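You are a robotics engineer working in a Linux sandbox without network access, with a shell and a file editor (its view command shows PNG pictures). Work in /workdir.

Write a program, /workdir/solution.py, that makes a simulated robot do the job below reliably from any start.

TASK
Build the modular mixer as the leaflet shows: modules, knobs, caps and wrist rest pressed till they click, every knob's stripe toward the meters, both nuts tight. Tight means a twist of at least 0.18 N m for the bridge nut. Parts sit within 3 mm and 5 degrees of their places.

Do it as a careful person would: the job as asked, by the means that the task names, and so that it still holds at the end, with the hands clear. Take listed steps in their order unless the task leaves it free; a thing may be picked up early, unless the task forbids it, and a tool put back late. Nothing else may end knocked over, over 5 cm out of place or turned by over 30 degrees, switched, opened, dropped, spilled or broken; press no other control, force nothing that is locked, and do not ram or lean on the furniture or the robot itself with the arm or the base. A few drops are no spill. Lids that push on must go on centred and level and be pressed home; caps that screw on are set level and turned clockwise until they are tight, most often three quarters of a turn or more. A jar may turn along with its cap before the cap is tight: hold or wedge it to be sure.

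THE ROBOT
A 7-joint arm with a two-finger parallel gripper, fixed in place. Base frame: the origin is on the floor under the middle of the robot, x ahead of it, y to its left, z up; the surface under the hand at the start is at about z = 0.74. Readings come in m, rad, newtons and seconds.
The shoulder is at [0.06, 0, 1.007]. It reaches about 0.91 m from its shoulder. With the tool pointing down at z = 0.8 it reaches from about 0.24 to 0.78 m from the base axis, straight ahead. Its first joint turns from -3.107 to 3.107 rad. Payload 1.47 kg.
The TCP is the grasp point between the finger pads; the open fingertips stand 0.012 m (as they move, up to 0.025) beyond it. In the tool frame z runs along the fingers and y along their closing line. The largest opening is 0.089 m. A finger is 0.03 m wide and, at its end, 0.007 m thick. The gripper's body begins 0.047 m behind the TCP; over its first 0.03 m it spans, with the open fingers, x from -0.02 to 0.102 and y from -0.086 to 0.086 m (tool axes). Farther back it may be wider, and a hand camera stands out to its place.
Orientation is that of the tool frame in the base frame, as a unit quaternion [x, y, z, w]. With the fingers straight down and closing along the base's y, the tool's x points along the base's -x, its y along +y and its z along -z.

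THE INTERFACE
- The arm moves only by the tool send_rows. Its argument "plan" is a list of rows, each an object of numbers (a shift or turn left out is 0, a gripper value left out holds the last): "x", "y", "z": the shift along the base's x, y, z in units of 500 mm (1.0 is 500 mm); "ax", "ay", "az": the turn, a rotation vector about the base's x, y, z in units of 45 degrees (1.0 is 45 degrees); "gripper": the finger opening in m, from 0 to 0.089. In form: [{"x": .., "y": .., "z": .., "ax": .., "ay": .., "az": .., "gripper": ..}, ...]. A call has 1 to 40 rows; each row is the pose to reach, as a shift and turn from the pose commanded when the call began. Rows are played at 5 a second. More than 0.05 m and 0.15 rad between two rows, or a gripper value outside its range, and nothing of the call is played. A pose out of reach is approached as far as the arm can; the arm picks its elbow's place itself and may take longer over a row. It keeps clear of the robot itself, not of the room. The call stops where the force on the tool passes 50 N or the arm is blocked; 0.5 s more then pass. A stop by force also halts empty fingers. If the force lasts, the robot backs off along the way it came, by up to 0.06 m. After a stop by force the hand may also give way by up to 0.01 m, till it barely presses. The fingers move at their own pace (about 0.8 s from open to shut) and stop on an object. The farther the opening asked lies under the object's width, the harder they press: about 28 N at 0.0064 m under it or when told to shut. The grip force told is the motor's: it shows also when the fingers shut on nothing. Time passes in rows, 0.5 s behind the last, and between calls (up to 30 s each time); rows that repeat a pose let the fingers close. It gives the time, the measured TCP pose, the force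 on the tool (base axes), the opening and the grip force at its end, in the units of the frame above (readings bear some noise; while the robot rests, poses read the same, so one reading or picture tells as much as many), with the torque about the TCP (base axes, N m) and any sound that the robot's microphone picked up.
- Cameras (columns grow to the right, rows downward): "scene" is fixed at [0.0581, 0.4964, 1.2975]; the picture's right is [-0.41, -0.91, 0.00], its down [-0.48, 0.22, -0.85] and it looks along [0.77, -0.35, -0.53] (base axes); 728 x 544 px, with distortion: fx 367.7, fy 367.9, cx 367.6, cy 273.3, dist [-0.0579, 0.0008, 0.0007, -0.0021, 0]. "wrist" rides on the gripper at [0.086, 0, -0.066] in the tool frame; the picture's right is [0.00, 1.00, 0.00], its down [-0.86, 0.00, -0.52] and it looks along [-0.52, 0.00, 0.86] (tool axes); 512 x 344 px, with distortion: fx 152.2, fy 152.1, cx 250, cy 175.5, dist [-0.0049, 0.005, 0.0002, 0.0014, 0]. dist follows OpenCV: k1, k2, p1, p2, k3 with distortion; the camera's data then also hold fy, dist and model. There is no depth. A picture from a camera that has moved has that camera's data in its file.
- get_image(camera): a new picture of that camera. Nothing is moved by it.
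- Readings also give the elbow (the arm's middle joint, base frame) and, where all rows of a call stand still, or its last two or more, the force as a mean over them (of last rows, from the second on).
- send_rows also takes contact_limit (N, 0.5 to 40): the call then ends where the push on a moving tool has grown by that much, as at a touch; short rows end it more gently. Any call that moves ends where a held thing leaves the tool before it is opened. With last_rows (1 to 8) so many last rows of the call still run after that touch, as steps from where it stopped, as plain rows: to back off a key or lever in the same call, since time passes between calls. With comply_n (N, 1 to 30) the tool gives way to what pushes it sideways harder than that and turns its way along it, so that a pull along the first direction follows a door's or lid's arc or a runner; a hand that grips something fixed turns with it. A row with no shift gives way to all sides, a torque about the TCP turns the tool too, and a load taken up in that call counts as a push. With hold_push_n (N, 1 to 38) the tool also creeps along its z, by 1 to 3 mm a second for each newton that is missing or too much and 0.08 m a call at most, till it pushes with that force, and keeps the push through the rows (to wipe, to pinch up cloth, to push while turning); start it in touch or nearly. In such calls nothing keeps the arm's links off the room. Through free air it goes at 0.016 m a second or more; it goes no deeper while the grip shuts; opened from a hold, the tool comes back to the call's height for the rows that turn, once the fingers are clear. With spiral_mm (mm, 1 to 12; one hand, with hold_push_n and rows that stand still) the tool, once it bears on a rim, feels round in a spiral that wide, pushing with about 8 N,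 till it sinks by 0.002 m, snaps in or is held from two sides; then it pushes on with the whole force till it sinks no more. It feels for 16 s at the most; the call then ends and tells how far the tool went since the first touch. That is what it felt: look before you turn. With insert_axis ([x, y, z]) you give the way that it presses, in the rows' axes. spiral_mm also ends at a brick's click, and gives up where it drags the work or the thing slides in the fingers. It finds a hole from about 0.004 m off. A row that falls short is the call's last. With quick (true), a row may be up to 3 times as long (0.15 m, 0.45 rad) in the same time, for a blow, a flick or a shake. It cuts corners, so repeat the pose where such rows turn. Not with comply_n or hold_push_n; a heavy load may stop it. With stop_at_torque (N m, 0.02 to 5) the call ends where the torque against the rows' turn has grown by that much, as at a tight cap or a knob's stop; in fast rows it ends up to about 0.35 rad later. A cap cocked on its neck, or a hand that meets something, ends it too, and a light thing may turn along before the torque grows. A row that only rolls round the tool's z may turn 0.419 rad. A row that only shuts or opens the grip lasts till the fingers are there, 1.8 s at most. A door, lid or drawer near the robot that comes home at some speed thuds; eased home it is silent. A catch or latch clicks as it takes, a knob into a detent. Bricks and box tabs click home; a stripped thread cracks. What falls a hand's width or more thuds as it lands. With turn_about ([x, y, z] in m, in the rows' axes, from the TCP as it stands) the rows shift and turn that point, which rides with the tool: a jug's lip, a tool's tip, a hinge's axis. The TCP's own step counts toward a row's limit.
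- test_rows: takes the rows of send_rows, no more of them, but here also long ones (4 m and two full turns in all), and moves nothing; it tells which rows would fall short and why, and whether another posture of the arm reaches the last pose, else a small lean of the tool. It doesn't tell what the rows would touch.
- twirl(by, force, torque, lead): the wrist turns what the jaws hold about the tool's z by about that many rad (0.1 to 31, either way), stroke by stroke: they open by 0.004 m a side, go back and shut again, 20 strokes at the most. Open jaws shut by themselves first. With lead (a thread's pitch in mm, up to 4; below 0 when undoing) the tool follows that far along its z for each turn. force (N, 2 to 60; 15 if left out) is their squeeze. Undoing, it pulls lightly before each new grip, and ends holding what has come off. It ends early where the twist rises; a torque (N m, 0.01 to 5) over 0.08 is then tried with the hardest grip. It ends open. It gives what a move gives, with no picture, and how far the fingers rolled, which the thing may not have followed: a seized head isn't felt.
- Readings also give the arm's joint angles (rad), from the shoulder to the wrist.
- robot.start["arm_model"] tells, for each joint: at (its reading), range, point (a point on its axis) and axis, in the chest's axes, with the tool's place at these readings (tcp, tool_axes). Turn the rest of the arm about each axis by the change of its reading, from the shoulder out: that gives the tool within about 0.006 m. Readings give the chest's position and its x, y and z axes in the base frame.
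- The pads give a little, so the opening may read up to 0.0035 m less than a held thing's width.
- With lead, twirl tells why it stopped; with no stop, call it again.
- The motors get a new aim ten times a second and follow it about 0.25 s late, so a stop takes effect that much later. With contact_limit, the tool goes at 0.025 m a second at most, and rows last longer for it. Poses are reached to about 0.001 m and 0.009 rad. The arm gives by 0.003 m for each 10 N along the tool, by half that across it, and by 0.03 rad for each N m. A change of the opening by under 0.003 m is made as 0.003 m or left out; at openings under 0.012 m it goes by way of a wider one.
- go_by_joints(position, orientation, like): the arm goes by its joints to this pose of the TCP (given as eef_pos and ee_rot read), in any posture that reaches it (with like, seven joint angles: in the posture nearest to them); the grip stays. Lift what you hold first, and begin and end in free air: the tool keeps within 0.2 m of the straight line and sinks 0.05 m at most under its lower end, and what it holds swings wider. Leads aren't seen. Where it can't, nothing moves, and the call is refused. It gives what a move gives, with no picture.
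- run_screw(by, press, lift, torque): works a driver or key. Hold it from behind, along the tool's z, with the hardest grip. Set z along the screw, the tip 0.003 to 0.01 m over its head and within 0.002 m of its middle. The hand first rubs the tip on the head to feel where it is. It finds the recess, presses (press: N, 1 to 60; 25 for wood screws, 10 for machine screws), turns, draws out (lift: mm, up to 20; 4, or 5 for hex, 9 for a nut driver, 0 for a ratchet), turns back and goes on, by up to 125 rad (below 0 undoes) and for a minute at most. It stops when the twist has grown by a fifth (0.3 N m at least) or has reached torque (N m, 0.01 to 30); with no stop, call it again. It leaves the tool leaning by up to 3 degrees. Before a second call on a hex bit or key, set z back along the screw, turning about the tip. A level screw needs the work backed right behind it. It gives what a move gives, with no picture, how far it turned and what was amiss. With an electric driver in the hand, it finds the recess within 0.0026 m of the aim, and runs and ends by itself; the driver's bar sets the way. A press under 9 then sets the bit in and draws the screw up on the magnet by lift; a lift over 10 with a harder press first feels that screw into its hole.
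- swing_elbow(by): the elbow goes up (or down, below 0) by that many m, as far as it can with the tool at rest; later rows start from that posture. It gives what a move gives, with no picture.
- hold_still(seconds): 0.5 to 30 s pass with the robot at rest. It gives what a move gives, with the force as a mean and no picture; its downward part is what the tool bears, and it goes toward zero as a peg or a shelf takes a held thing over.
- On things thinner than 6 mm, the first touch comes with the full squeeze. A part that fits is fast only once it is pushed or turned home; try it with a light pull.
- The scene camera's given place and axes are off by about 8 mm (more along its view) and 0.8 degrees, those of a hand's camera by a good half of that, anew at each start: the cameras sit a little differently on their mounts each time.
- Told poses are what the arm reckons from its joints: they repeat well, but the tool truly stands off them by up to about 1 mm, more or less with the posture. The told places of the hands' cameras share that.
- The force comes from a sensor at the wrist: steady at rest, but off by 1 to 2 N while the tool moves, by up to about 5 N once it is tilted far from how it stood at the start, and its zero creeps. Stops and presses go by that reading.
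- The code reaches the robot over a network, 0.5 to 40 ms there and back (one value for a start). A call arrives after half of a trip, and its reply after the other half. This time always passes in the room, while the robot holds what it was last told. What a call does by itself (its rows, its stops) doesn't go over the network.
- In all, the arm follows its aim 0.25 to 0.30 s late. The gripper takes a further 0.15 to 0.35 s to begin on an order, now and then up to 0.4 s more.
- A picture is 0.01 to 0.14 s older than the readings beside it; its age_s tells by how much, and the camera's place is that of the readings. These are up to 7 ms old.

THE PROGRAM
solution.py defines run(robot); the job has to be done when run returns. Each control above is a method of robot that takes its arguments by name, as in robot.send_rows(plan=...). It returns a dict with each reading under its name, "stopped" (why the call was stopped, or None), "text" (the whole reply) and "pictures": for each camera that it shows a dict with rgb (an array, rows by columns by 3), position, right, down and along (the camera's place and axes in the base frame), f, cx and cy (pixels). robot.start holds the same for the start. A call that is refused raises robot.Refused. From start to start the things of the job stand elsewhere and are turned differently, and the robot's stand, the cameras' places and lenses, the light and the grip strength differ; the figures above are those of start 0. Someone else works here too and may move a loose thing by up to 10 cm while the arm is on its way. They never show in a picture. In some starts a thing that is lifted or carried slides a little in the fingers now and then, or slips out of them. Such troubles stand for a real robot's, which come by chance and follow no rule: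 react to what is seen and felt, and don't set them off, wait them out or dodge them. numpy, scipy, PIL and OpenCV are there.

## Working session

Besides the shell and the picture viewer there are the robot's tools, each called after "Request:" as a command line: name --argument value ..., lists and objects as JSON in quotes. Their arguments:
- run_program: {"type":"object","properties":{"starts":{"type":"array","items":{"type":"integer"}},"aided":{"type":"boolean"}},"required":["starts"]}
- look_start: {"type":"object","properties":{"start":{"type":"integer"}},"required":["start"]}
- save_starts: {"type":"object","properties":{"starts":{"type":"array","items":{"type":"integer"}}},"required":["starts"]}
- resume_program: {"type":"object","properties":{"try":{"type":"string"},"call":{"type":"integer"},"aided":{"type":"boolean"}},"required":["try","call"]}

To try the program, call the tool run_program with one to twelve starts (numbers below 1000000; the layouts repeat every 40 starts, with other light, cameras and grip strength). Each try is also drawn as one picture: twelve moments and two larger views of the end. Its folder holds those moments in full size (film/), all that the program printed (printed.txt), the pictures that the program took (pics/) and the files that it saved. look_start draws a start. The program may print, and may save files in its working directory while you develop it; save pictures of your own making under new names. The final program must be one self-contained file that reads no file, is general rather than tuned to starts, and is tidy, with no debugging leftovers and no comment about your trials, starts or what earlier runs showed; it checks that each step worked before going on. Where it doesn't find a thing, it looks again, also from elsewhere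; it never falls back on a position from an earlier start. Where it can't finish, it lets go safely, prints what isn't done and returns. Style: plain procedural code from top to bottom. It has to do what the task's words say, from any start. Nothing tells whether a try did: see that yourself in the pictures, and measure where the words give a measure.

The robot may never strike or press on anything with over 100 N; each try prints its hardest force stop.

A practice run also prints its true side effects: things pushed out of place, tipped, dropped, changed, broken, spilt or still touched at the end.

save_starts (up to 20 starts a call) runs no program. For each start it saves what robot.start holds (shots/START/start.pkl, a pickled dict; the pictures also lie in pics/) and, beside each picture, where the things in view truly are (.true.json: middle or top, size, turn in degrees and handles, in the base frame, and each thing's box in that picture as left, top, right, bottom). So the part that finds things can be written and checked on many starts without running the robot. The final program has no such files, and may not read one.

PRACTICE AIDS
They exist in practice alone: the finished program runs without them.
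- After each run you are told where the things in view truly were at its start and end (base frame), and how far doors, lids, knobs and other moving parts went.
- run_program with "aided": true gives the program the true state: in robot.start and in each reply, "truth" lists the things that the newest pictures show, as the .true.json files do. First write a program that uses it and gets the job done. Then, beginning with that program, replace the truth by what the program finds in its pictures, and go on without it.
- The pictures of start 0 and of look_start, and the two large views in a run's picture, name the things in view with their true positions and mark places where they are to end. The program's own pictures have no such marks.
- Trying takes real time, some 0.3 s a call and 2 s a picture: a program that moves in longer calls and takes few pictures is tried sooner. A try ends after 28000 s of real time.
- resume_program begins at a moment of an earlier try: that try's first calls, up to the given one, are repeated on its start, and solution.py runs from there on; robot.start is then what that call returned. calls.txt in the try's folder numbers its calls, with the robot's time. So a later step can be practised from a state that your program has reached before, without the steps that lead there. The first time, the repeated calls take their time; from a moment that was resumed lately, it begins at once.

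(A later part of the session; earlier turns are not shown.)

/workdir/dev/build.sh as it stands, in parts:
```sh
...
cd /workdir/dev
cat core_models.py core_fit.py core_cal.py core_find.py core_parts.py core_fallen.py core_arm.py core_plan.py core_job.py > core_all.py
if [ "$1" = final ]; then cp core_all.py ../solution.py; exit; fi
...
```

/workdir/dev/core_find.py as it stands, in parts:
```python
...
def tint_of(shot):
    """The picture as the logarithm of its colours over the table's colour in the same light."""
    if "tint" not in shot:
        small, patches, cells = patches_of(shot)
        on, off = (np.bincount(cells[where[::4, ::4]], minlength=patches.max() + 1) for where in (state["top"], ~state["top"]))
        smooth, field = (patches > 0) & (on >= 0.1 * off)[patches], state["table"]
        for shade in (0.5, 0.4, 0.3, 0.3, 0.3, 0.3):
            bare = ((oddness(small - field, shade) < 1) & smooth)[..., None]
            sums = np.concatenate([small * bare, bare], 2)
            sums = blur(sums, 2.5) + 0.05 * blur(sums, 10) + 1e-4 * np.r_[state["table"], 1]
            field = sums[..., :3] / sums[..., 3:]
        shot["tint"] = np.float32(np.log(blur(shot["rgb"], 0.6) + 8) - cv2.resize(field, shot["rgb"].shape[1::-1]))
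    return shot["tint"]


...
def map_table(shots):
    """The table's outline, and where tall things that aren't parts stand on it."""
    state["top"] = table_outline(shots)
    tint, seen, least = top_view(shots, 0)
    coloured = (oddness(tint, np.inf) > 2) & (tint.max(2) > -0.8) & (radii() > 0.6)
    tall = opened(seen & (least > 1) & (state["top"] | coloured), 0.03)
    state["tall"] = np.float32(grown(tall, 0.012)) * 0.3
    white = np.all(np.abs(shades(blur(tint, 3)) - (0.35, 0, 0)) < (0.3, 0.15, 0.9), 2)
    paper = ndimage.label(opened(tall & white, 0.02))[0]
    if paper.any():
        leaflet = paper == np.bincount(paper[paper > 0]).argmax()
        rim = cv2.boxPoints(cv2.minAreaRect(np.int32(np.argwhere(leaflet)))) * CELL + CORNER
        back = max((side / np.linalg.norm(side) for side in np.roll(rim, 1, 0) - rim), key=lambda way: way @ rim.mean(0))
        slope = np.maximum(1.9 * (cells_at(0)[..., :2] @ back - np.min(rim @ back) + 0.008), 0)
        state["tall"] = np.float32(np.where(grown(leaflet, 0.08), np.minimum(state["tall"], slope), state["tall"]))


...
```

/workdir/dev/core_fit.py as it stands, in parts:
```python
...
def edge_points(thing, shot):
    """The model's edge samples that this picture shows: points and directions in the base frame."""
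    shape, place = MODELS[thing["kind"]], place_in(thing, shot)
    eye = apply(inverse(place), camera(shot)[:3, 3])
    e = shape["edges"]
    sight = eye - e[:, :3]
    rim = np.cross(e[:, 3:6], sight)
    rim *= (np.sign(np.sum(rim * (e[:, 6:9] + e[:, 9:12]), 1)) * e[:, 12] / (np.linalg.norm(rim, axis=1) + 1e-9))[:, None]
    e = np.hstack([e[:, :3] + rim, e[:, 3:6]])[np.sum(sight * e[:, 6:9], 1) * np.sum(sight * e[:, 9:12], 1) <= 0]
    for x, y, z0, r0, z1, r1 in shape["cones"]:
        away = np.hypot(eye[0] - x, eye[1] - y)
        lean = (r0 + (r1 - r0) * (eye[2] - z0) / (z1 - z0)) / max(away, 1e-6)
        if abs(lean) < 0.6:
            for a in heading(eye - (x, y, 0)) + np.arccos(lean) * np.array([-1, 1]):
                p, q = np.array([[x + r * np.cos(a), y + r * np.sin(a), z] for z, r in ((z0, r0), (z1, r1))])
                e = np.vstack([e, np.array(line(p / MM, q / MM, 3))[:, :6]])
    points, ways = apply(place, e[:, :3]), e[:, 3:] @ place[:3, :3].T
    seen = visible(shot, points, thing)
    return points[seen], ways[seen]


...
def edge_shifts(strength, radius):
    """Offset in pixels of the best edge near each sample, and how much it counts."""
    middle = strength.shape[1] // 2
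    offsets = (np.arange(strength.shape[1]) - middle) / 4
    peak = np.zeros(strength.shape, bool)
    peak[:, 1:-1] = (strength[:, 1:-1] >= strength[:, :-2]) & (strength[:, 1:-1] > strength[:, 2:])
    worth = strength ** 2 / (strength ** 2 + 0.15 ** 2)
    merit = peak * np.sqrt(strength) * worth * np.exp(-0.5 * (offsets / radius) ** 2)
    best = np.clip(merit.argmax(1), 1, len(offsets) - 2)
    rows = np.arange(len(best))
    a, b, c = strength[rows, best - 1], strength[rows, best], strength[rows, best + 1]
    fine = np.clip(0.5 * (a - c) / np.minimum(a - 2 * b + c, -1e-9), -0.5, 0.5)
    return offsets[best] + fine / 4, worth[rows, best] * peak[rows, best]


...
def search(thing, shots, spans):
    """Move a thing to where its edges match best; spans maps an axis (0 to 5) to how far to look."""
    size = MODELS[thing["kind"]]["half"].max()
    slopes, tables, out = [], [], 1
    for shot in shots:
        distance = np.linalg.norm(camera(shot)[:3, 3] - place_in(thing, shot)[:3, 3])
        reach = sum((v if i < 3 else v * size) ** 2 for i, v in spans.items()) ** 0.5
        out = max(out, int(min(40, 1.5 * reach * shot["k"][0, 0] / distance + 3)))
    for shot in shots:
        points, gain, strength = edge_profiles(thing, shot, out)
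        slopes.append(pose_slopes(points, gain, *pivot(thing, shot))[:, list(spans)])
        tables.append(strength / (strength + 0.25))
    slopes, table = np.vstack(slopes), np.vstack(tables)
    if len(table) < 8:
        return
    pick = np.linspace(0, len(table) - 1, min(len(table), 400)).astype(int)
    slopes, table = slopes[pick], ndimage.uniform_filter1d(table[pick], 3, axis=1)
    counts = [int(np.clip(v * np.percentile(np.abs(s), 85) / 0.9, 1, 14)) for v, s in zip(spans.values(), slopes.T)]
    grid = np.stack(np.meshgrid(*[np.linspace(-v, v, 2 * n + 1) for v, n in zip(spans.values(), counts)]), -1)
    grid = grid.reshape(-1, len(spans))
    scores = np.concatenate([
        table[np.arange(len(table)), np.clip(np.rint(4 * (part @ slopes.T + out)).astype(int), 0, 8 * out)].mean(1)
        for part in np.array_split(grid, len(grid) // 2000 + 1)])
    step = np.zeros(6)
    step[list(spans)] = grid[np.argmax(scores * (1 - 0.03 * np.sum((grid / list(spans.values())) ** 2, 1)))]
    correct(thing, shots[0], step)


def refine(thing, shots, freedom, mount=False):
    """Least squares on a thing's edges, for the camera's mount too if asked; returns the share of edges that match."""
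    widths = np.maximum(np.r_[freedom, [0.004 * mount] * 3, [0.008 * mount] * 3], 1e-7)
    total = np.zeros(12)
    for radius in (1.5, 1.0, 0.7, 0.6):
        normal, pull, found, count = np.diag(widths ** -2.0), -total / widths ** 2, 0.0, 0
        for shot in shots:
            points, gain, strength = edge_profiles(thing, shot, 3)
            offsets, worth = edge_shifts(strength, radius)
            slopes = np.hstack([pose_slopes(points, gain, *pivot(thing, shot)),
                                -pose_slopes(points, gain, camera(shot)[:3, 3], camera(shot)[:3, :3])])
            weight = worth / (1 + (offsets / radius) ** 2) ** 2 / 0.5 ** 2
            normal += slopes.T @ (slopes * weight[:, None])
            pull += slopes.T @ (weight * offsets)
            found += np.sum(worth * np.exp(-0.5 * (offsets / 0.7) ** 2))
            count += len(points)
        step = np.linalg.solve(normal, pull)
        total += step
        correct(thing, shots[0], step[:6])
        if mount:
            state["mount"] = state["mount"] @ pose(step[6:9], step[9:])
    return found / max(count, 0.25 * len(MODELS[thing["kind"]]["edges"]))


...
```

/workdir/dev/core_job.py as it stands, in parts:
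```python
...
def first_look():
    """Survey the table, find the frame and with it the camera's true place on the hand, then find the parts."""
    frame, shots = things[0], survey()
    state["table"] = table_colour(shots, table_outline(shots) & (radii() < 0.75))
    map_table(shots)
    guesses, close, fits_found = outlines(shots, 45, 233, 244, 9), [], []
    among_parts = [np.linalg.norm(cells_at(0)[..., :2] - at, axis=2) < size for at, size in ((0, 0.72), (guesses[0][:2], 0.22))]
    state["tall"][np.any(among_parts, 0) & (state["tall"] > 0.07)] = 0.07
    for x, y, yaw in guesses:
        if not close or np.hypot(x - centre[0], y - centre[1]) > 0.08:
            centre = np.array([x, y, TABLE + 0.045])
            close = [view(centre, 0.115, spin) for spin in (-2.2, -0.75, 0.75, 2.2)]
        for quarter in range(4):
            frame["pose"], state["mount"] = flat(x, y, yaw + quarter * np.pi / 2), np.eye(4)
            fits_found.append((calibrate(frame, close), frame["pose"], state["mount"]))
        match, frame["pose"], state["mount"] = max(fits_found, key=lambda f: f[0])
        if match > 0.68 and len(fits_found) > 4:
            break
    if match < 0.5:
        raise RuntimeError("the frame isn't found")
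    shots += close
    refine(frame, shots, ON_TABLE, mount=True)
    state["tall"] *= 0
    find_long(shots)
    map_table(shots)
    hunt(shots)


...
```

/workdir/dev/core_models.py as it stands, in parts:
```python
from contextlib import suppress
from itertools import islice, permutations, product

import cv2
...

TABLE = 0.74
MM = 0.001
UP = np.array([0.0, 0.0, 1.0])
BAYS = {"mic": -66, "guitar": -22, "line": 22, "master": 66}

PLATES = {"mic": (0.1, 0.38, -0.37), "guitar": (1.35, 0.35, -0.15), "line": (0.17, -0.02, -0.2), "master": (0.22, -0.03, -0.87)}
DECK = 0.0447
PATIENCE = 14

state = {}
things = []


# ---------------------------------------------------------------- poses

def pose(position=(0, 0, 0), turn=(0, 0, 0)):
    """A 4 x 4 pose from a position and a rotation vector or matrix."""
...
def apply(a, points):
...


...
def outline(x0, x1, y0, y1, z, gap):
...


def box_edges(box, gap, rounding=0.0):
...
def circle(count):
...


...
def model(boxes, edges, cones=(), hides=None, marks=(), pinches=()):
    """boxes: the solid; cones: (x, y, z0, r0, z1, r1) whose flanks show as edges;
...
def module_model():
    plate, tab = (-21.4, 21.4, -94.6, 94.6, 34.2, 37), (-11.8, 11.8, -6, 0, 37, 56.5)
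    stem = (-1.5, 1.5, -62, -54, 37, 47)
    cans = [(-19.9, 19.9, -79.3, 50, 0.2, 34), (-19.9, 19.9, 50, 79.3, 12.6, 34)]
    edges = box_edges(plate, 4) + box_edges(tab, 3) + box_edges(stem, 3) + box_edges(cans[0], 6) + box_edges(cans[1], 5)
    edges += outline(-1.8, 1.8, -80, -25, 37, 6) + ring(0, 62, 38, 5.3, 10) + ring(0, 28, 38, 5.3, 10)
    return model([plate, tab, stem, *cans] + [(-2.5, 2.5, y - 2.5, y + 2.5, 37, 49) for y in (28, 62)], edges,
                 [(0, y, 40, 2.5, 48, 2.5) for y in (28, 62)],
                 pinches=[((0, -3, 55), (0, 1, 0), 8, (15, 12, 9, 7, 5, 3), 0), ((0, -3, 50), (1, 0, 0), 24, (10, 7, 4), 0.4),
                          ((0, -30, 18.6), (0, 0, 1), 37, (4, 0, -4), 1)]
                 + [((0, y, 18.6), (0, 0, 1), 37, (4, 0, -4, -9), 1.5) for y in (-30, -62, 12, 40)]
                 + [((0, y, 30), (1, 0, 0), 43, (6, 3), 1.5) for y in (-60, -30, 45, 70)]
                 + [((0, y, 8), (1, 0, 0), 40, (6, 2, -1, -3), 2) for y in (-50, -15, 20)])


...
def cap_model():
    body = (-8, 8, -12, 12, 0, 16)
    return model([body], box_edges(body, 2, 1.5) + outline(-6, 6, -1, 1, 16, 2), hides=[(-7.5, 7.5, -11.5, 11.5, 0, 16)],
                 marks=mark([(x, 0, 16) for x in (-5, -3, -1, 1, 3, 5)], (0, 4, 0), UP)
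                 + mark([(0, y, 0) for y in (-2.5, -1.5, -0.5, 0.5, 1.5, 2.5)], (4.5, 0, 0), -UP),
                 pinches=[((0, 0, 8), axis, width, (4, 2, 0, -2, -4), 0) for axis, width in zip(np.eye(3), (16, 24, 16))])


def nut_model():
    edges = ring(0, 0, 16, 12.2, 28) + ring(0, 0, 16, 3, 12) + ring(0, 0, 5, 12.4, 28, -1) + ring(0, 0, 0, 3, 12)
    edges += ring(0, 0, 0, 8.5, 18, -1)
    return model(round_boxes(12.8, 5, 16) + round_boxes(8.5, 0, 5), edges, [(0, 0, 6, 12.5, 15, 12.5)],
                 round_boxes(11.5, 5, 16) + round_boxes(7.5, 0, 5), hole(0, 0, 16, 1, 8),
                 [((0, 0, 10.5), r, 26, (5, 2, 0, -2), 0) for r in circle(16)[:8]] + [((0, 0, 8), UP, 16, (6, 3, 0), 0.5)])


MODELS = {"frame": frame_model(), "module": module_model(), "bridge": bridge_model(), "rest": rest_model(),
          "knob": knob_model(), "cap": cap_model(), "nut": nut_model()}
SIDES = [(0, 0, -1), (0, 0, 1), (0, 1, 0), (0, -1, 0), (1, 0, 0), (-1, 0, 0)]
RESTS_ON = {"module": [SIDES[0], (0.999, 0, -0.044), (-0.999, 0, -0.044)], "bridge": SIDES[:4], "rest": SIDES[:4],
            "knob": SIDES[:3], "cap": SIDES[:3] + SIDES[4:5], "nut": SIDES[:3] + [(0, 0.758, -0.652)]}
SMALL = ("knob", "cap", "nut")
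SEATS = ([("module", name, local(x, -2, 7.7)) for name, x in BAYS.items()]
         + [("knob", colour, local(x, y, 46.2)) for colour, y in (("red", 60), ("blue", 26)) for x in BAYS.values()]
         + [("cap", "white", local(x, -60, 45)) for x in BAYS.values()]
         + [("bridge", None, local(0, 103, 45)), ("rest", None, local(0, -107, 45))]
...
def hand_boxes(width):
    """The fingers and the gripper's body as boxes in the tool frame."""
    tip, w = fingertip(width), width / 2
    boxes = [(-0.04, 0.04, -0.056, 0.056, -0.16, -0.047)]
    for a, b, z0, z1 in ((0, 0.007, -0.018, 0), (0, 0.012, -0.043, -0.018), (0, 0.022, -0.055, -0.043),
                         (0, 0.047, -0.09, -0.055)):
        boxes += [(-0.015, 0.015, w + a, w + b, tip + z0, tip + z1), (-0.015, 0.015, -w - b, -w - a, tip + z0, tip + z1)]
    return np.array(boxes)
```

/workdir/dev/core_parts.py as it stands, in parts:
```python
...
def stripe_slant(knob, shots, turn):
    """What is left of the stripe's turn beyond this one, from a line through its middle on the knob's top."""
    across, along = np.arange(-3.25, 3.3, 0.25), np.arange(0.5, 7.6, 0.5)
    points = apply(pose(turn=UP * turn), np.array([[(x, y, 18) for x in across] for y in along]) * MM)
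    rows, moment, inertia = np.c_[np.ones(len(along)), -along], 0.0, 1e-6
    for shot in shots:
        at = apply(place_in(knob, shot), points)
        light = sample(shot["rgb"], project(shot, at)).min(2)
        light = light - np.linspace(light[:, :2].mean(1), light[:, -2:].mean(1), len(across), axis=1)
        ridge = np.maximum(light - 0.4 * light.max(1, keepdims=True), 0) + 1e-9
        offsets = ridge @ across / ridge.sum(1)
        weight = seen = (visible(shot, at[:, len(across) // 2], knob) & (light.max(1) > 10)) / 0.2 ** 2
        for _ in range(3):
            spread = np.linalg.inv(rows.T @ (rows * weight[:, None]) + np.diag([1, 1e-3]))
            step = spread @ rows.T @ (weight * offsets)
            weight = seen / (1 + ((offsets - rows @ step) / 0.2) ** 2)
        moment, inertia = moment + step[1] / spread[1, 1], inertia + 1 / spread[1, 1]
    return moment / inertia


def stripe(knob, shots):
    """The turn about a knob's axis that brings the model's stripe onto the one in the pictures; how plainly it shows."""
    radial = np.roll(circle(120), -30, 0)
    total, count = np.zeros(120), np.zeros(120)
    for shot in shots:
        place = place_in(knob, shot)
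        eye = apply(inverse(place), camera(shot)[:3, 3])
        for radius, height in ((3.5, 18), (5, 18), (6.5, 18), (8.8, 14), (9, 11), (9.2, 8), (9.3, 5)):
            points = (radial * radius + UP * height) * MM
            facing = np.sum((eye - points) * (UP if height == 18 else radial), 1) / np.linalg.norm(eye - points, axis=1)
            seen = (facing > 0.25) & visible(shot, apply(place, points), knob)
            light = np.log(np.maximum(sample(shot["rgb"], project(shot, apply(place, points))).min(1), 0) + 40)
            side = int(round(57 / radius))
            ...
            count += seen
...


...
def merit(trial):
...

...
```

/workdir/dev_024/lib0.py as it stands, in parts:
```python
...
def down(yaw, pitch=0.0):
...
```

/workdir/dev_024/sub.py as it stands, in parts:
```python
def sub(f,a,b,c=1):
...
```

```bash
cd /workdir/dev; cp -r /workdir/dev /workdir/dev_026 2>/dev/null; sh build.sh dev; awk 'length>120 {c++} END {print c}' core_all.py; for f in core_models core_fit core_cal core_find core_parts core_fallen core_arm core_plan core_job; do awk -v f=$f 'length>120 {print f":"NR": "length}' $f.py; done | tr '\n' ' '
cat > lint.py <<'E'
import ast,sys,collections
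src=open('/workdir/dev/core_all.py').read(); tree=ast.parse(src)
names=collections.Counter(n.id for n in ast.walk(tree) if isinstance(n,ast.Name) and isinstance(n.ctx,ast.Load))
top=set()
for n in tree.body:
    if isinstance(n,ast.FunctionDef): top.add(n.name)
    elif isinstance(n,ast.Assign):
        for t in n.targets:
            if isinstance(t,ast.Name): top.add(t.id)
    elif isinstance(n,(ast.Import,ast.ImportFrom)):
        for a in n.names: top.add(a.asname or a.name)
print('unused top:',[t for t in top if not names[t]])
for f in tree.body:
    if isinstance(f,ast.FunctionDef):
        st={n.id for n in ast.walk(f) if isinstance(n,ast.Name) and isinstance(n.ctx,ast.Store)}|{a.arg for a in f.args.args}
        ld={n.id for n in ast.walk(f) if isinstance(n,ast.Name) and isinstance(n.ctx,ast.Load)}
        u=[s for s in st-ld if s!='_']
        sh=[s for s in st if s in top]
        if u or sh: print(f.name,'unused',u,'shadows',sh)
E
python3 lint.py; cat wrap.py | head -150
```

```text
53
core_models:14: 128 core_models:161: 126 core_models:204: 121 core_models:207: 122 core_models:215: 123 core_models:303: 121 core_fit:105: 122 core_find:75: 127 core_find:145: 121 core_parts:95: 121 core_parts:159: 124 core_parts:170: 123 core_parts:171: 129 core_parts:195: 122 core_parts:207: 121 core_parts:213: 122 core_parts:217: 125 core_parts:226: 130 core_parts:230: 123 core_fallen:28: 122 core_fallen:39: 130 core_fallen:44: 132 core_fallen:51: 122 core_fallen:79: 125 core_arm:64: 121 core_arm:82: 121 core_plan:31: 128 core_plan:54: 127 core_plan:76: 131 core_plan:102: 121 core_plan:114: 131 core_plan:125: 128 core_plan:129: 130 core_plan:144: 126 core_plan:151: 121 core_plan:184: 126 core_plan:187: 127 core_job:6: 121 core_job:19: 131 core_job:26: 122 core_job:53: 128 core_job:93: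 125 core_job:132: 129 core_job:170: 129 core_job:183: 125 core_job:188: 137 core_job:217: 122 core_job:225: 122 core_job:318: 125 core_job:339: 136 core_job:409: 122 core_job:432: 121 core_job:475: 129 unused top: ['permutations', 'run']
edge_shifts unused [] shadows ['middle', 'merit']
search unused [] shadows ['pick']
refine unused [] shadows ['mount']
strange_places unused ['tint'] shadows []
landings unused [] shadows ['radii']


# ======================= development wrapper =======================
import pickle, time, traceback, zlib, copy
DEV = {'n': 0, 'truth': [], 'snaps': [], 'pic': 0}
def note(*a):
    with open('log.txt', 'a') as f: print(*a, file=f)
def desc(T):
    if T is None: return 'None'
    e = Rotation.from_matrix(T[:3, :3]).as_euler('ZYX', degrees=True)
    return '(%.1f %.1f %.1f|%.1f %.1f %.1f)' % (*(T[:3, 3] * 1000), *e)
def nm(t): return '%s%d.%s' % (t['kind'], [i for i, u in enumerate(things) if u is t][0] if any(u is t for u in things) else -1, t.get('colour'))
def vs_truth(t, P=None):
    P = t['pose'] if P is None else P
    if P is None: return ''
    m = apply(P, MODELS[t['kind']]['middle']); c = [u for u in DEV['truth'] if t['kind'] in u['name']]
    if not c: return ''
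    u = min(c, key=lambda u: np.linalg.norm(np.array(u['centre']) - m)); d = (m - u['centre']) * 1e3
    if np.linalg.norm(d) > 30: return ''
    return 'ERR[%.1f %.1f %.1f|%.1f] tilt %s %s' % (*d, np.degrees(wrap(heading(P[:, 0]) - np.radians(u['yaw']))), u['tilt'], u['name'][:4])
SKIP = ('time_s', 'eef_pos', 'ee_rot', 'wrist_force', 'ft_torque', 'width', 'finger_force', 'joint angles', 'elbow', 'chest position', 'chest axes', 'mean force', 'stops so far', 'truth')
class Capped(Exception): pass
class Spy:
    def __init__(s, r): s.r = r; s.start = r.start; s.Refused = r.Refused
    def __getattr__(s, name):
        def call(**kw):
            if DEV['n'] > DEV.get('cap', 1000): raise Capped()
            r = getattr(s.r, name)(**kw); DEV['n'] += 1
            tr = r.get('truth')
            if tr: DEV['truth'] = tr['things'] if isinstance(tr, dict) else tr
            if name == 'get_image': return r
            extra = [l[:200 if name != 'twirl' else 400].replace('the force on the tool changed by as much as was asked', 'TOUCH').replace('the commanded pose is now the measured one', '') for l in r['text'].split('\n') if l.split(':')[0] not in SKIP and l.strip() and l[0] not in ' {[}]']
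            k = {a: b for a, b in kw.items() if a not in ('plan', 'insert_axis', 'position', 'orientation', 'like')}
            note('  #%d %s%s t%.0f p[%.1f %.1f %.1f] F[%.1f %.1f %.1f] Tz%.2f w%.1f g%.0f j7 %.2f j3 %.1f J%s' % (DEV['n'], len(kw['plan']) if 'plan' in kw else name, k or '', r['time_s'], *(np.array(r['eef_pos']) * 1e3), *r['wrist_force'], r['ft_torque'][2], r['width'] * 1e3, r['finger_force'], r['joint angles'][6], r['joint angles'][2], ','.join('%.1f' % j for j in r['joint angles'][:6])), *extra)
            return r
        return call
def spy(name, after=None, before=None):
    f = globals()[name]
    def g(*a, **k):
        x = before(*a, **k) if before else None
        t0 = time.process_time(); r = f(*a, **k); DEV['dt'] = time.process_time() - t0
        if after: after(r, x, *a, **k)
        return r
    globals()[name] = g
def snap(r, x):
    r['n'] = DEV['n']; DEV['last'] = r
    with open('snaps.pkl', 'ab') as f:
        pickle.dump({'n': DEV['n'], 'shot': {k: v for k, v in r.items() if k != 'rgb'}, 'png': cv2.imencode('.png', np.uint8(r['rgb']))[1], 'things': copy.deepcopy(things), 'mount': state['mount'], 'table': state.get('table'), 'truth': DEV['truth']}, f)
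def checkpoint(*a):
    d = {'state': {k: v for k, v in state.items() if k not in ('robot', 'reply')}, 'things': things, 'n': DEV['n']}
    open('ck%04d.z' % DEV['n'], 'wb').write(zlib.compress(pickle.dumps(d), 1))
def plan_note(r, x, t):
    if not r: note('PLAN none', nm(t)); return
    T = t['pose'] @ r['reach']
    note('PLAN', nm(t), 'cost %.2f w%.0f' % (r['cost'], r['width'] * 1e3), 'tilt %.0f spin %.1f' % (np.degrees(np.arccos(min(1, -T[2, 2]))), spin_of(T)), 'seat ' + desc(r['seat']) if 'seat' in r else 'land %s side %s' % (desc(r['landing']), np.round(r['side'], 1)), '%.1fs' % DEV['dt'])
def all_things(r, x, *a):
    note('FOUND %.0fs mount %s' % (DEV['dt'], desc(state['mount'])), 'missing', [nm(t) for t in missing()])
    for t, old in zip(things, x):
        if t['pose'] is not None and (old or DEV.get('all')): note('    ', nm(t), desc(t['pose']), vs_truth(t))
spy('look', snap)
spy('advance', None, lambda t: (checkpoint(), note('ADVANCE', nm(t), 'tries', t['tries'], 'call', DEV['n'])))
spy('recover', None, lambda: missing() and (checkpoint(), note('RECOVER', [nm(t) for t in missing()], 'call', DEV['n'])))
spy('plan_next', plan_note)
spy('hunt', all_things, lambda *a: [t['pose'] is None or t['kind'] == 'frame' for t in things])
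spy('lose', None, lambda t: (note('LOSE', nm(t), desc(t['pose']), 'call', DEV['n'], 'by', [f.name for f in traceback.extract_stack()[-7:-2] if f.name not in ('g', '<lambda>')]), DEV.setdefault('lost', []).append(t['kind'][:3] + str(DEV['n']))))
spy('fitted', lambda r, x, *a: DEV.update(merit=r['merit']))
spy('confirm', lambda r, x, t, *a: note('confirm @%d' % DEV['n'], nm(t), r, '%.2f' % DEV['merit'], desc(t['pose']), '' if not r else 'moved %.1f' % (1e3 * np.linalg.norm(middle(t) - x)), vs_truth(t)), lambda t, *a: middle(t))
spy('inspect', lambda r, x, t: r and note('inspect', nm(t), desc(t['pose']), vs_truth(t)))
spy('see_grip', lambda r, x, t, s: note('grip @%d' % DEV['n'], nm(t), '%.2f' % r, 'change', desc(pose((t['grip'] - x)[:3, 3], (t['grip'] @ inverse(x))[:3, :3])), vs_truth(t, s['tool'] @ t['grip'])), lambda t, s: t['grip'].copy())
spy('fit_lying', lambda r, x, t, s, *a: t is things[0] and len(s) == 1 and note('frame @%d %.2f' % (DEV['n'], r), desc(inverse(x) @ t['pose']), vs_truth(t)), lambda t, *a: t['pose'].copy())
spy('above_seat', lambda r, x, *a: (DEV.get('ab') != DEV['n'] and note('      above %.1f' % (r * 1e3)), DEV.update(ab=DEV['n'])))
spy('feed_in', lambda r, x, t, s: (note('FEED', nm(t), r), r or DEV.setdefault('miss', []).append(t['kind'][:3] + str(DEV['n']))))
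spy('press_home', lambda r, x, t, s: (note('PRESS', nm(t), r, state['heard']), r or DEV.setdefault('miss', []).append('P' + t['kind'][:3] + str(DEV['n']))))
spy('tamp', lambda r, x, t, *a: note('tamp', nm(t), '%.1f' % (r * 1e3)))
spy('stripe_error', lambda r, x, t, s: note('stripe @%d' % DEV['n'], nm(t), '%.1f' % np.degrees(r), vs_truth(t)))
spy('check_stripes', None, lambda: checkpoint())
spy('plan_clearing', lambda r, x, t: note('CLEAR', r[0] and nm(r[0])))
spy('line_up', lambda r, x, t, s: note('lined', r, '' if not r else desc(inverse(things[0]['pose'] @ s) @ state['tool'] @ t['grip'])))
for extra in DEV_EXTRA: exec(extra)
real_run, real_first = run, first_look
def first_look():
    if not RESUME: return real_first()
    d = pickle.loads(zlib.decompress(open(RESUME, 'rb').read()))
    state.update(d['state']); things[:] = d['things']; DEV['n'] = d['n']
if RESUME: unwind_real = unwind; unwind = lambda t: unwind_real(t) if 'top' in state else None
def run(robot):
    t0 = time.time()
    try: real_run(Spy(robot))
    except Capped: note('CAPPED'); print('CAPPED')
    except Exception: note(traceback.format_exc()); print(traceback.format_exc()[-500:])
    print('calls', DEV['n'], 'lost', *DEV.get('lost', [])[:5], 'miss', *DEV.get('miss', [])[:5])
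```

```bash
cd /workdir/dev; cat > /tmp/tidy1.py <<'E'
exec(open('/workdir/dev/sub.py').read())
M='core_models.py'
sub(M,'''from contextlib import suppress
from itertools import islice, permutations, product
''','''"""Builds the modular mixer in the leaflet's order: modules, knobs, caps, meter bridge, wrist rest, nuts.

The hand's camera surveys the table, and an edge model of each part is fitted to its pictures. Each part is then looked
at closely, turned upright if need be, picked, measured again in the fingers and pushed home till its click is heard.
A part that has moved or has left the fingers is looked for anew. Lengths are in m unless a note says mm.
"""
from contextlib import suppress
from itertools import islice, product
''')
sub(M,'''TABLE = 0.74
MM = 0.001
UP = np.array([0.0, 0.0, 1.0])
BAYS = {"mic": -66, "guitar": -22, "line": 22, "master": 66}

PLATES = {"mic": (0.1, 0.38, -0.37), "guitar": (1.35, 0.35, -0.15), "line": (0.17, -0.02, -0.2), "master": (0.22, -0.03, -0.87)}
DECK = 0.0447
PATIENCE = 14

state = {}
things = []
''','''MM = 0.001
UP = np.array([0.0, 0.0, 1.0])
TABLE = 0.74
DECK = 0.0447  # the frame's top over the table
PATIENCE = 14  # steps that may be spent on one part

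# For each module: where its bay is, in mm right of the frame's middle; its plate's redness, greenness and brightness.
BAYS = {"mic": -66, "guitar": -22, "line": 22, "master": 66}
PLATES = {"mic": (0.1, 0.38, -0.37), "guitar": (1.35, 0.35, -0.15),
          "line": (0.17, -0.02, -0.2), "master": (0.22, -0.03, -0.87)}

state = {}  # the robot, its last readings and what is known of the table
things = []  # the frame, then the parts; one that is held has a "grip", one that is mounted a "seat"
''')
sub(M,'''                 pinches=[((0, -3, 55), (0, 1, 0), 8, (15, 12, 9, 7, 5, 3), 0), ((0, -3, 50), (1, 0, 0), 24, (10, 7, 4), 0.4),
                          ((0, -30, 18.6), (0, 0, 1), 37, (4, 0, -4), 1)]
''','''                 pinches=[((0, -3, 55), (0, 1, 0), 8, (15, 12, 9, 7, 5, 3), 0),
                          ((0, -3, 50), (1, 0, 0), 24, (10, 7, 4), 0.4),
                          ((0, -30, 18.6), (0, 0, 1), 37, (4, 0, -4), 1)]
''')
sub(M,'''    return model([body], box_edges(body, 2, 1.5) + outline(-6, 6, -1, 1, 16, 2), hides=[(-7.5, 7.5, -11.5, 11.5, 0, 16)],
''','''    return model([body], box_edges(body, 2, 1.5) + outline(-6, 6, -1, 1, 16, 2),
                 hides=[(-7.5, 7.5, -11.5, 11.5, 0, 16)],
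''')
sub(M,'''pinches=[((0, 0, 8), axis, width, (4, 2, 0, -2, -4), 0) for axis, width in zip(np.eye(3), (16, 24, 16))])''',
'''pinches=[((0, 0, 8), axis, w, (4, 2, 0, -2, -4), 0) for axis, w in zip(np.eye(3), (16, 24, 16))])''')
sub(M,'''                 [((0, 0, 10.5), r, 26, (5, 2, 0, -2), 0) for r in circle(16)[:8]] + [((0, 0, 8), UP, 16, (6, 3, 0), 0.5)])
''','''                 [((0, 0, 10.5), r, 26, (5, 2, 0, -2), 0) for r in circle(16)[:8]]
                 + [((0, 0, 8), UP, 16, (6, 3, 0), 0.5)])
''')
sub(M,'''        boxes += [(-0.015, 0.015, w + a, w + b, tip + z0, tip + z1), (-0.015, 0.015, -w - b, -w - a, tip + z0, tip + z1)]
''','''        boxes += [(-0.015, 0.015, y0, y1, tip + z0, tip + z1) for y0, y1 in ((w + a, w + b), (-w - b, -w - a))]
''')
sub(M,'''SIDES = [(0, 0, -1)''','''SMALL = ("knob", "cap", "nut")

# The sides that each kind can lie on, upright first, as its own direction that then points down.
SIDES = [(0, 0, -1)''')
sub(M,'''SMALL = ("knob", "cap", "nut")
SEATS = (''','''
# Where the leaflet puts each part, in the frame's axes: x to the right, y toward the meters.
SEATS = (''')

F='core_fit.py'
sub(F,'''    rim *= (np.sign(np.sum(rim * (e[:, 6:9] + e[:, 9:12]), 1)) * e[:, 12] / (np.linalg.norm(rim, axis=1) + 1e-9))[:, None]
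''','''    outer = np.sign(np.sum(rim * (e[:, 6:9] + e[:, 9:12]), 1))
    rim *= (outer * e[:, 12] / (np.linalg.norm(rim, axis=1) + 1e-9))[:, None]
''')
sub(F,'''    middle = strength.shape[1] // 2
    offsets = (np.arange(strength.shape[1]) - middle) / 4
''','''    offsets = (np.arange(strength.shape[1]) - strength.shape[1] // 2) / 4
''')
sub(F,'''    merit = peak * np.sqrt(strength) * worth * np.exp(-0.5 * (offsets / radius) ** 2)
    best = np.clip(merit.argmax(1), 1, len(offsets) - 2)
''','''    score = peak * np.sqrt(strength) * worth * np.exp(-0.5 * (offsets / radius) ** 2)
    best = np.clip(score.argmax(1), 1, len(offsets) - 2)
''')
sub(F,'''    pick = np.linspace(0, len(table) - 1, min(len(table), 400)).astype(int)
    slopes, table = slopes[pick], ndimage.uniform_filter1d(table[pick], 3, axis=1)
''','''    some = np.linspace(0, len(table) - 1, min(len(table), 400)).astype(int)
    slopes, table = slopes[some], ndimage.uniform_filter1d(table[some], 3, axis=1)
''')
sub(F,'def refine(thing, shots, freedom, mount=False):','def refine(thing, shots, freedom, camera_too=False):')
sub(F,'[0.004 * mount] * 3, [0.008 * mount] * 3]','[0.004 * camera_too] * 3, [0.008 * camera_too] * 3]')
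sub(F,'        if mount:\n','        if camera_too:\n')
import re
for f in ('core_cal.py','core_job.py'):
    s=open('/workdir/dev/'+f).read(); open('/workdir/dev/'+f,'w').write(s.replace('mount=True','camera_too=True'))

D='core_find.py'
sub(D,'''        on, off = (np.bincount(cells[where[::4, ::4]], minlength=patches.max() + 1) for where in (state["top"], ~state["top"]))
''','''        top = state["top"][::4, ::4]
        on, off = (np.bincount(cells[where], minlength=patches.max() + 1) for where in (top, ~top))
''')
sub(D,'''        back = max((side / np.linalg.norm(side) for side in np.roll(rim, 1, 0) - rim), key=lambda way: way @ rim.mean(0))
''','''        sides = [side / np.linalg.norm(side) for side in np.roll(rim, 1, 0) - rim]
        back = max(sides, key=lambda way: way @ rim.mean(0))
''')
sub(D,'''    """The table's outline, and where tall things that aren't parts stand on it."""''',
'''    """The table's outline, and where tall things that aren't parts stand on it. The leaflet leans back."""''')

P='core_parts.py'
sub(P,'''        points = apply(pose(turn=UP * turn)''' if False else '''            facing = np.sum((eye - points) * (UP if height == 18 else radial), 1) / np.linalg.norm(eye - points, axis=1)
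''','''            facing = np.sum((eye - points) * (UP if height == 18 else radial), 1) / np.linalg.norm(eye - points, axis=1)
''')
E
python3 /tmp/tidy1.py; awk 'length>120 {print FILENAME":"FNR": "$0}' core_parts.py core_fallen.py core_arm.py core_plan.py core_job.py core_models.py core_fit.py core_find.py core_cal.py
```

```text
core_parts.py:95:     """The turn about a knob's axis that brings the model's stripe onto the one in the pictures; how plainly it shows."""
core_parts.py:159:             trials.append(fitted(kind, resting(kind, down, x, y, yaw, floor), shots, 0.005, 0.4 if kind in SMALL else 0.04))
core_parts.py:170:     return {"red": (redness > 0.6) & (greenness < -0.18 * redness), "gold": (redness > 0.6) & (greenness > 0.03 * redness),
core_parts.py:171:             "blue": redness < -0.2, "white": (np.abs(redness - 0.35) < 0.17) & (np.abs(greenness) < 0.08) & (brightness > -0.25)}
core_parts.py:195:             out[window] = np.maximum(out[window], np.where(enter < leave, 0.3 - enter, 0).max(0).reshape(cells.shape[:2]))
core_parts.py:207:     return apply(place, shape["middle"] + (shape["skin"] - shape["middle"]) * np.maximum(1 - 0.005 / shape["half"], 0.6))
core_parts.py:213:         doubts = sum(kind == trial["kind"] and np.linalg.norm(middle(trial) - at) < 0.015 for kind, at in state["misled"])
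core_parts.py:217:         if not wanted or trial["worth"] < least or "last seen" in wanted[0] and state["tall"][cell_of(middle(trial))] > 0.08:
core_parts.py:226:     ends = np.outer([-98, -94, -80, -75, 75, 80, 94, 98], (MM, 0, 0)) + shape["middle"] - underside(trial["pose"]) * shape["half"]
core_parts.py:230:     return 0.38 < colour[0] < 1.2 and colour[1] < 0.1 if trial["kind"] == "rest" else colour[0] < 0.45 and colour[2] < -0.4
core_fallen.py:28:     ends = np.vstack([cv2.createLineSegmentDetector().detect(layers[..., i].copy())[0] for i in (0, 2)]).reshape(-1, 2, 2)
core_fallen.py:39:             ends = eye + np.vstack([(normals @ apart)[:, None] / (normals @ ray.T) for normals, apart in planes])[..., None] * ray
core_fallen.py:44:                 plain = np.array([edge_match(shot, points, way / np.linalg.norm(way, axis=2)[..., None]).mean(1) for shot in shots])
core_fallen.py:51:         if all(np.linalg.norm(np.cross(ends - a, b - a), axis=1).max() > 0.004 * np.linalg.norm(b - a) for a, b in lines):
core_fallen.py:79:     hung = np.array([pose(turn=(0, roll, 0)) @ pose(turn=UP * end) @ inverse(pose(edge, np.c_[np.cross(long, UP), long, UP]))
core_arm.py:64:     return [pose(a[:3, 3] + shift * s, pose(turn=turn * s)[:3, :3] @ a[:3, :3]) for s in np.arange(1, count + 1) / count]
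core_arm.py:82:         stopped = move(pose(state["aim"][:3, 3] + shift * (0.8, 0.8, 0), pose(turn=turn)[:3, :3] @ state["aim"][:3, :3]))
core_plan.py:31:     return np.maximum(cv2.dilate(heights(without), disc(spare)), np.maximum(state["tall"], 0.095 * (things[0]["pose"] is None)))
core_plan.py:54:     rows = straight(start, way[0], 0.02 if part else 0.04) + way + way[-1:] + straight(way[-1], target, 0.02 if part else 0.04)
core_plan.py:76: LET_GO_TILTS = {"module": (0, 36), "bridge": (0, 36), "rest": (0, 42), "knob": (0, 15, 28), "cap": (0, 15, 28), "nut": (0, 15, 25)}
core_plan.py:102:                 cost = (drawback + 0.5 * pitch ** 2 + 70 * (depths[0] - depth) + 0.02 * spin_of(tool) ** 2 + 0.04 * shift
core_plan.py:114:             if kind == thing["kind"] and thing["colour"] in (None, colour) and not any(np.allclose(seat[:3, 3], t) for t in taken)]
core_plan.py:125:             cost = grip["cost"] + 0.03 * spin_of(tool) ** 2 + 0.02 * abs(spin_of(tool) - spin_of(place @ inverse(grip["grip"])))
core_plan.py:129:     return next((plan for _, tool, plan in sorted(plans, key=lambda p: p[0]) if fits(tool, plan["width"] + 0.008, at_seat)), None)
core_plan.py:144:     sides = np.array(SIDES[:1] if down[2] < 0.5 else [s for s in SIDES[2:] if MODELS[kind]["half"] @ np.abs(s) < 0.05], float)
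core_plan.py:151:                 if -tool[2, 2] > STEEPEST and apply(tool, hand_skin(grip["width"] + 0.008))[:, 2].min() > TABLE + 0.0015:
core_plan.py:184:     side = np.array(max(RESTS_ON[kind] + SIDES, key=lambda d: np.dot(d, -place[2, :3]) + 0.01 * (d in RESTS_ON[kind])), float)
core_plan.py:187:         found = grips(thing, np.minimum(relief, ground(without=thing)), range(-54, 55, 9), shifts=(0, 5, 9, 13, 16), gap=0.003)
core_job.py:6:     """A picture of a point from about this far in front of the fingers, with the hand as upright as its reach allows."""
core_job.py:19:                 choices.append((tilt + 0.3 * abs(turn) + 4 * abs(side - aside) + 12 * up + 9 * (not reachable(tool, 0.012)), tool))
core_job.py:26:     return [view(point, distance, spin, aside) for spin in np.copysign(2.1, spin_of(state["aim"])) * np.array([1, 0, -1])]
core_job.py:53:     among_parts = [np.linalg.norm(cells_at(0)[..., :2] - at, axis=2) < size for at, size in ((0, 0.72), (guesses[0][:2], 0.22))]
core_job.py:93:         places = [p for p in strange_places(shots) if all(np.linalg.norm(p - q) > 0.05 for q in looked)] if missing() else []
core_job.py:132:             there = thing["kind"] not in ("bridge", "rest") and fitted(thing["kind"], place, [shot], 0.002, 0.02)["merit"] > 0.55
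core_job.py:170:         put(thing, max((fitted(kind, place @ pose(turn=UP * end), shots, 0.006, 0.04) for end in (0, np.pi)), key=merit)["pose"])
core_job.py:183:     for spans, freedom in (({0: 0.003, 1: 0.0025}, (0.003, 0.002, 0.0007)), ({2: 0.009, 1: 0.0025}, (0.0007, 0.002, 0.003))):
core_job.py:188:         fits_found.append((match - 40 * max(abs(off[0]) - 0.002, 0) - 0.06 * (2 in spans) - 40 * max(-off[2] - 0.002, 0), thing["grip"]))
core_job.py:217:     if travel(over(thing["pose"] @ plan["reach"], wide, 0.035), wide) or not confirm(thing, [look()], 0.004) or missing():
core_job.py:225:     stopped = settle(start, 0.001) or move(shifted(state["aim"], tool[:3, 3] - start[:3, 3]), step=0.005, contact_limit=6)
core_job.py:318:     while still_held(thing) and above_seat(thing, seat) > (0.002 if thing["kind"] == "bridge" else inside) and not clicked():
core_job.py:339:     top = apply(things[0]["pose"] @ seat, np.array([along, -0.003 * (thing["kind"] == "module"), 2 * MODELS[thing["kind"]]["half"][2]]))
core_job.py:409:     """Look at each module's knobs from close above. A knob that has clicked is fast, so one that is off is only noted."""
core_job.py:432:     under = [seat for seat in free_seats(thing) if np.abs(things[0]["pose"] @ seat - thing["pose"])[:3, 3].max() < 0.004]
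core_job.py:475:     state.update(robot=robot, bias=np.zeros(3), heard="", misled=[], balked=[], mount=np.eye(4), tall=np.zeros(GRID, np.float32))
```

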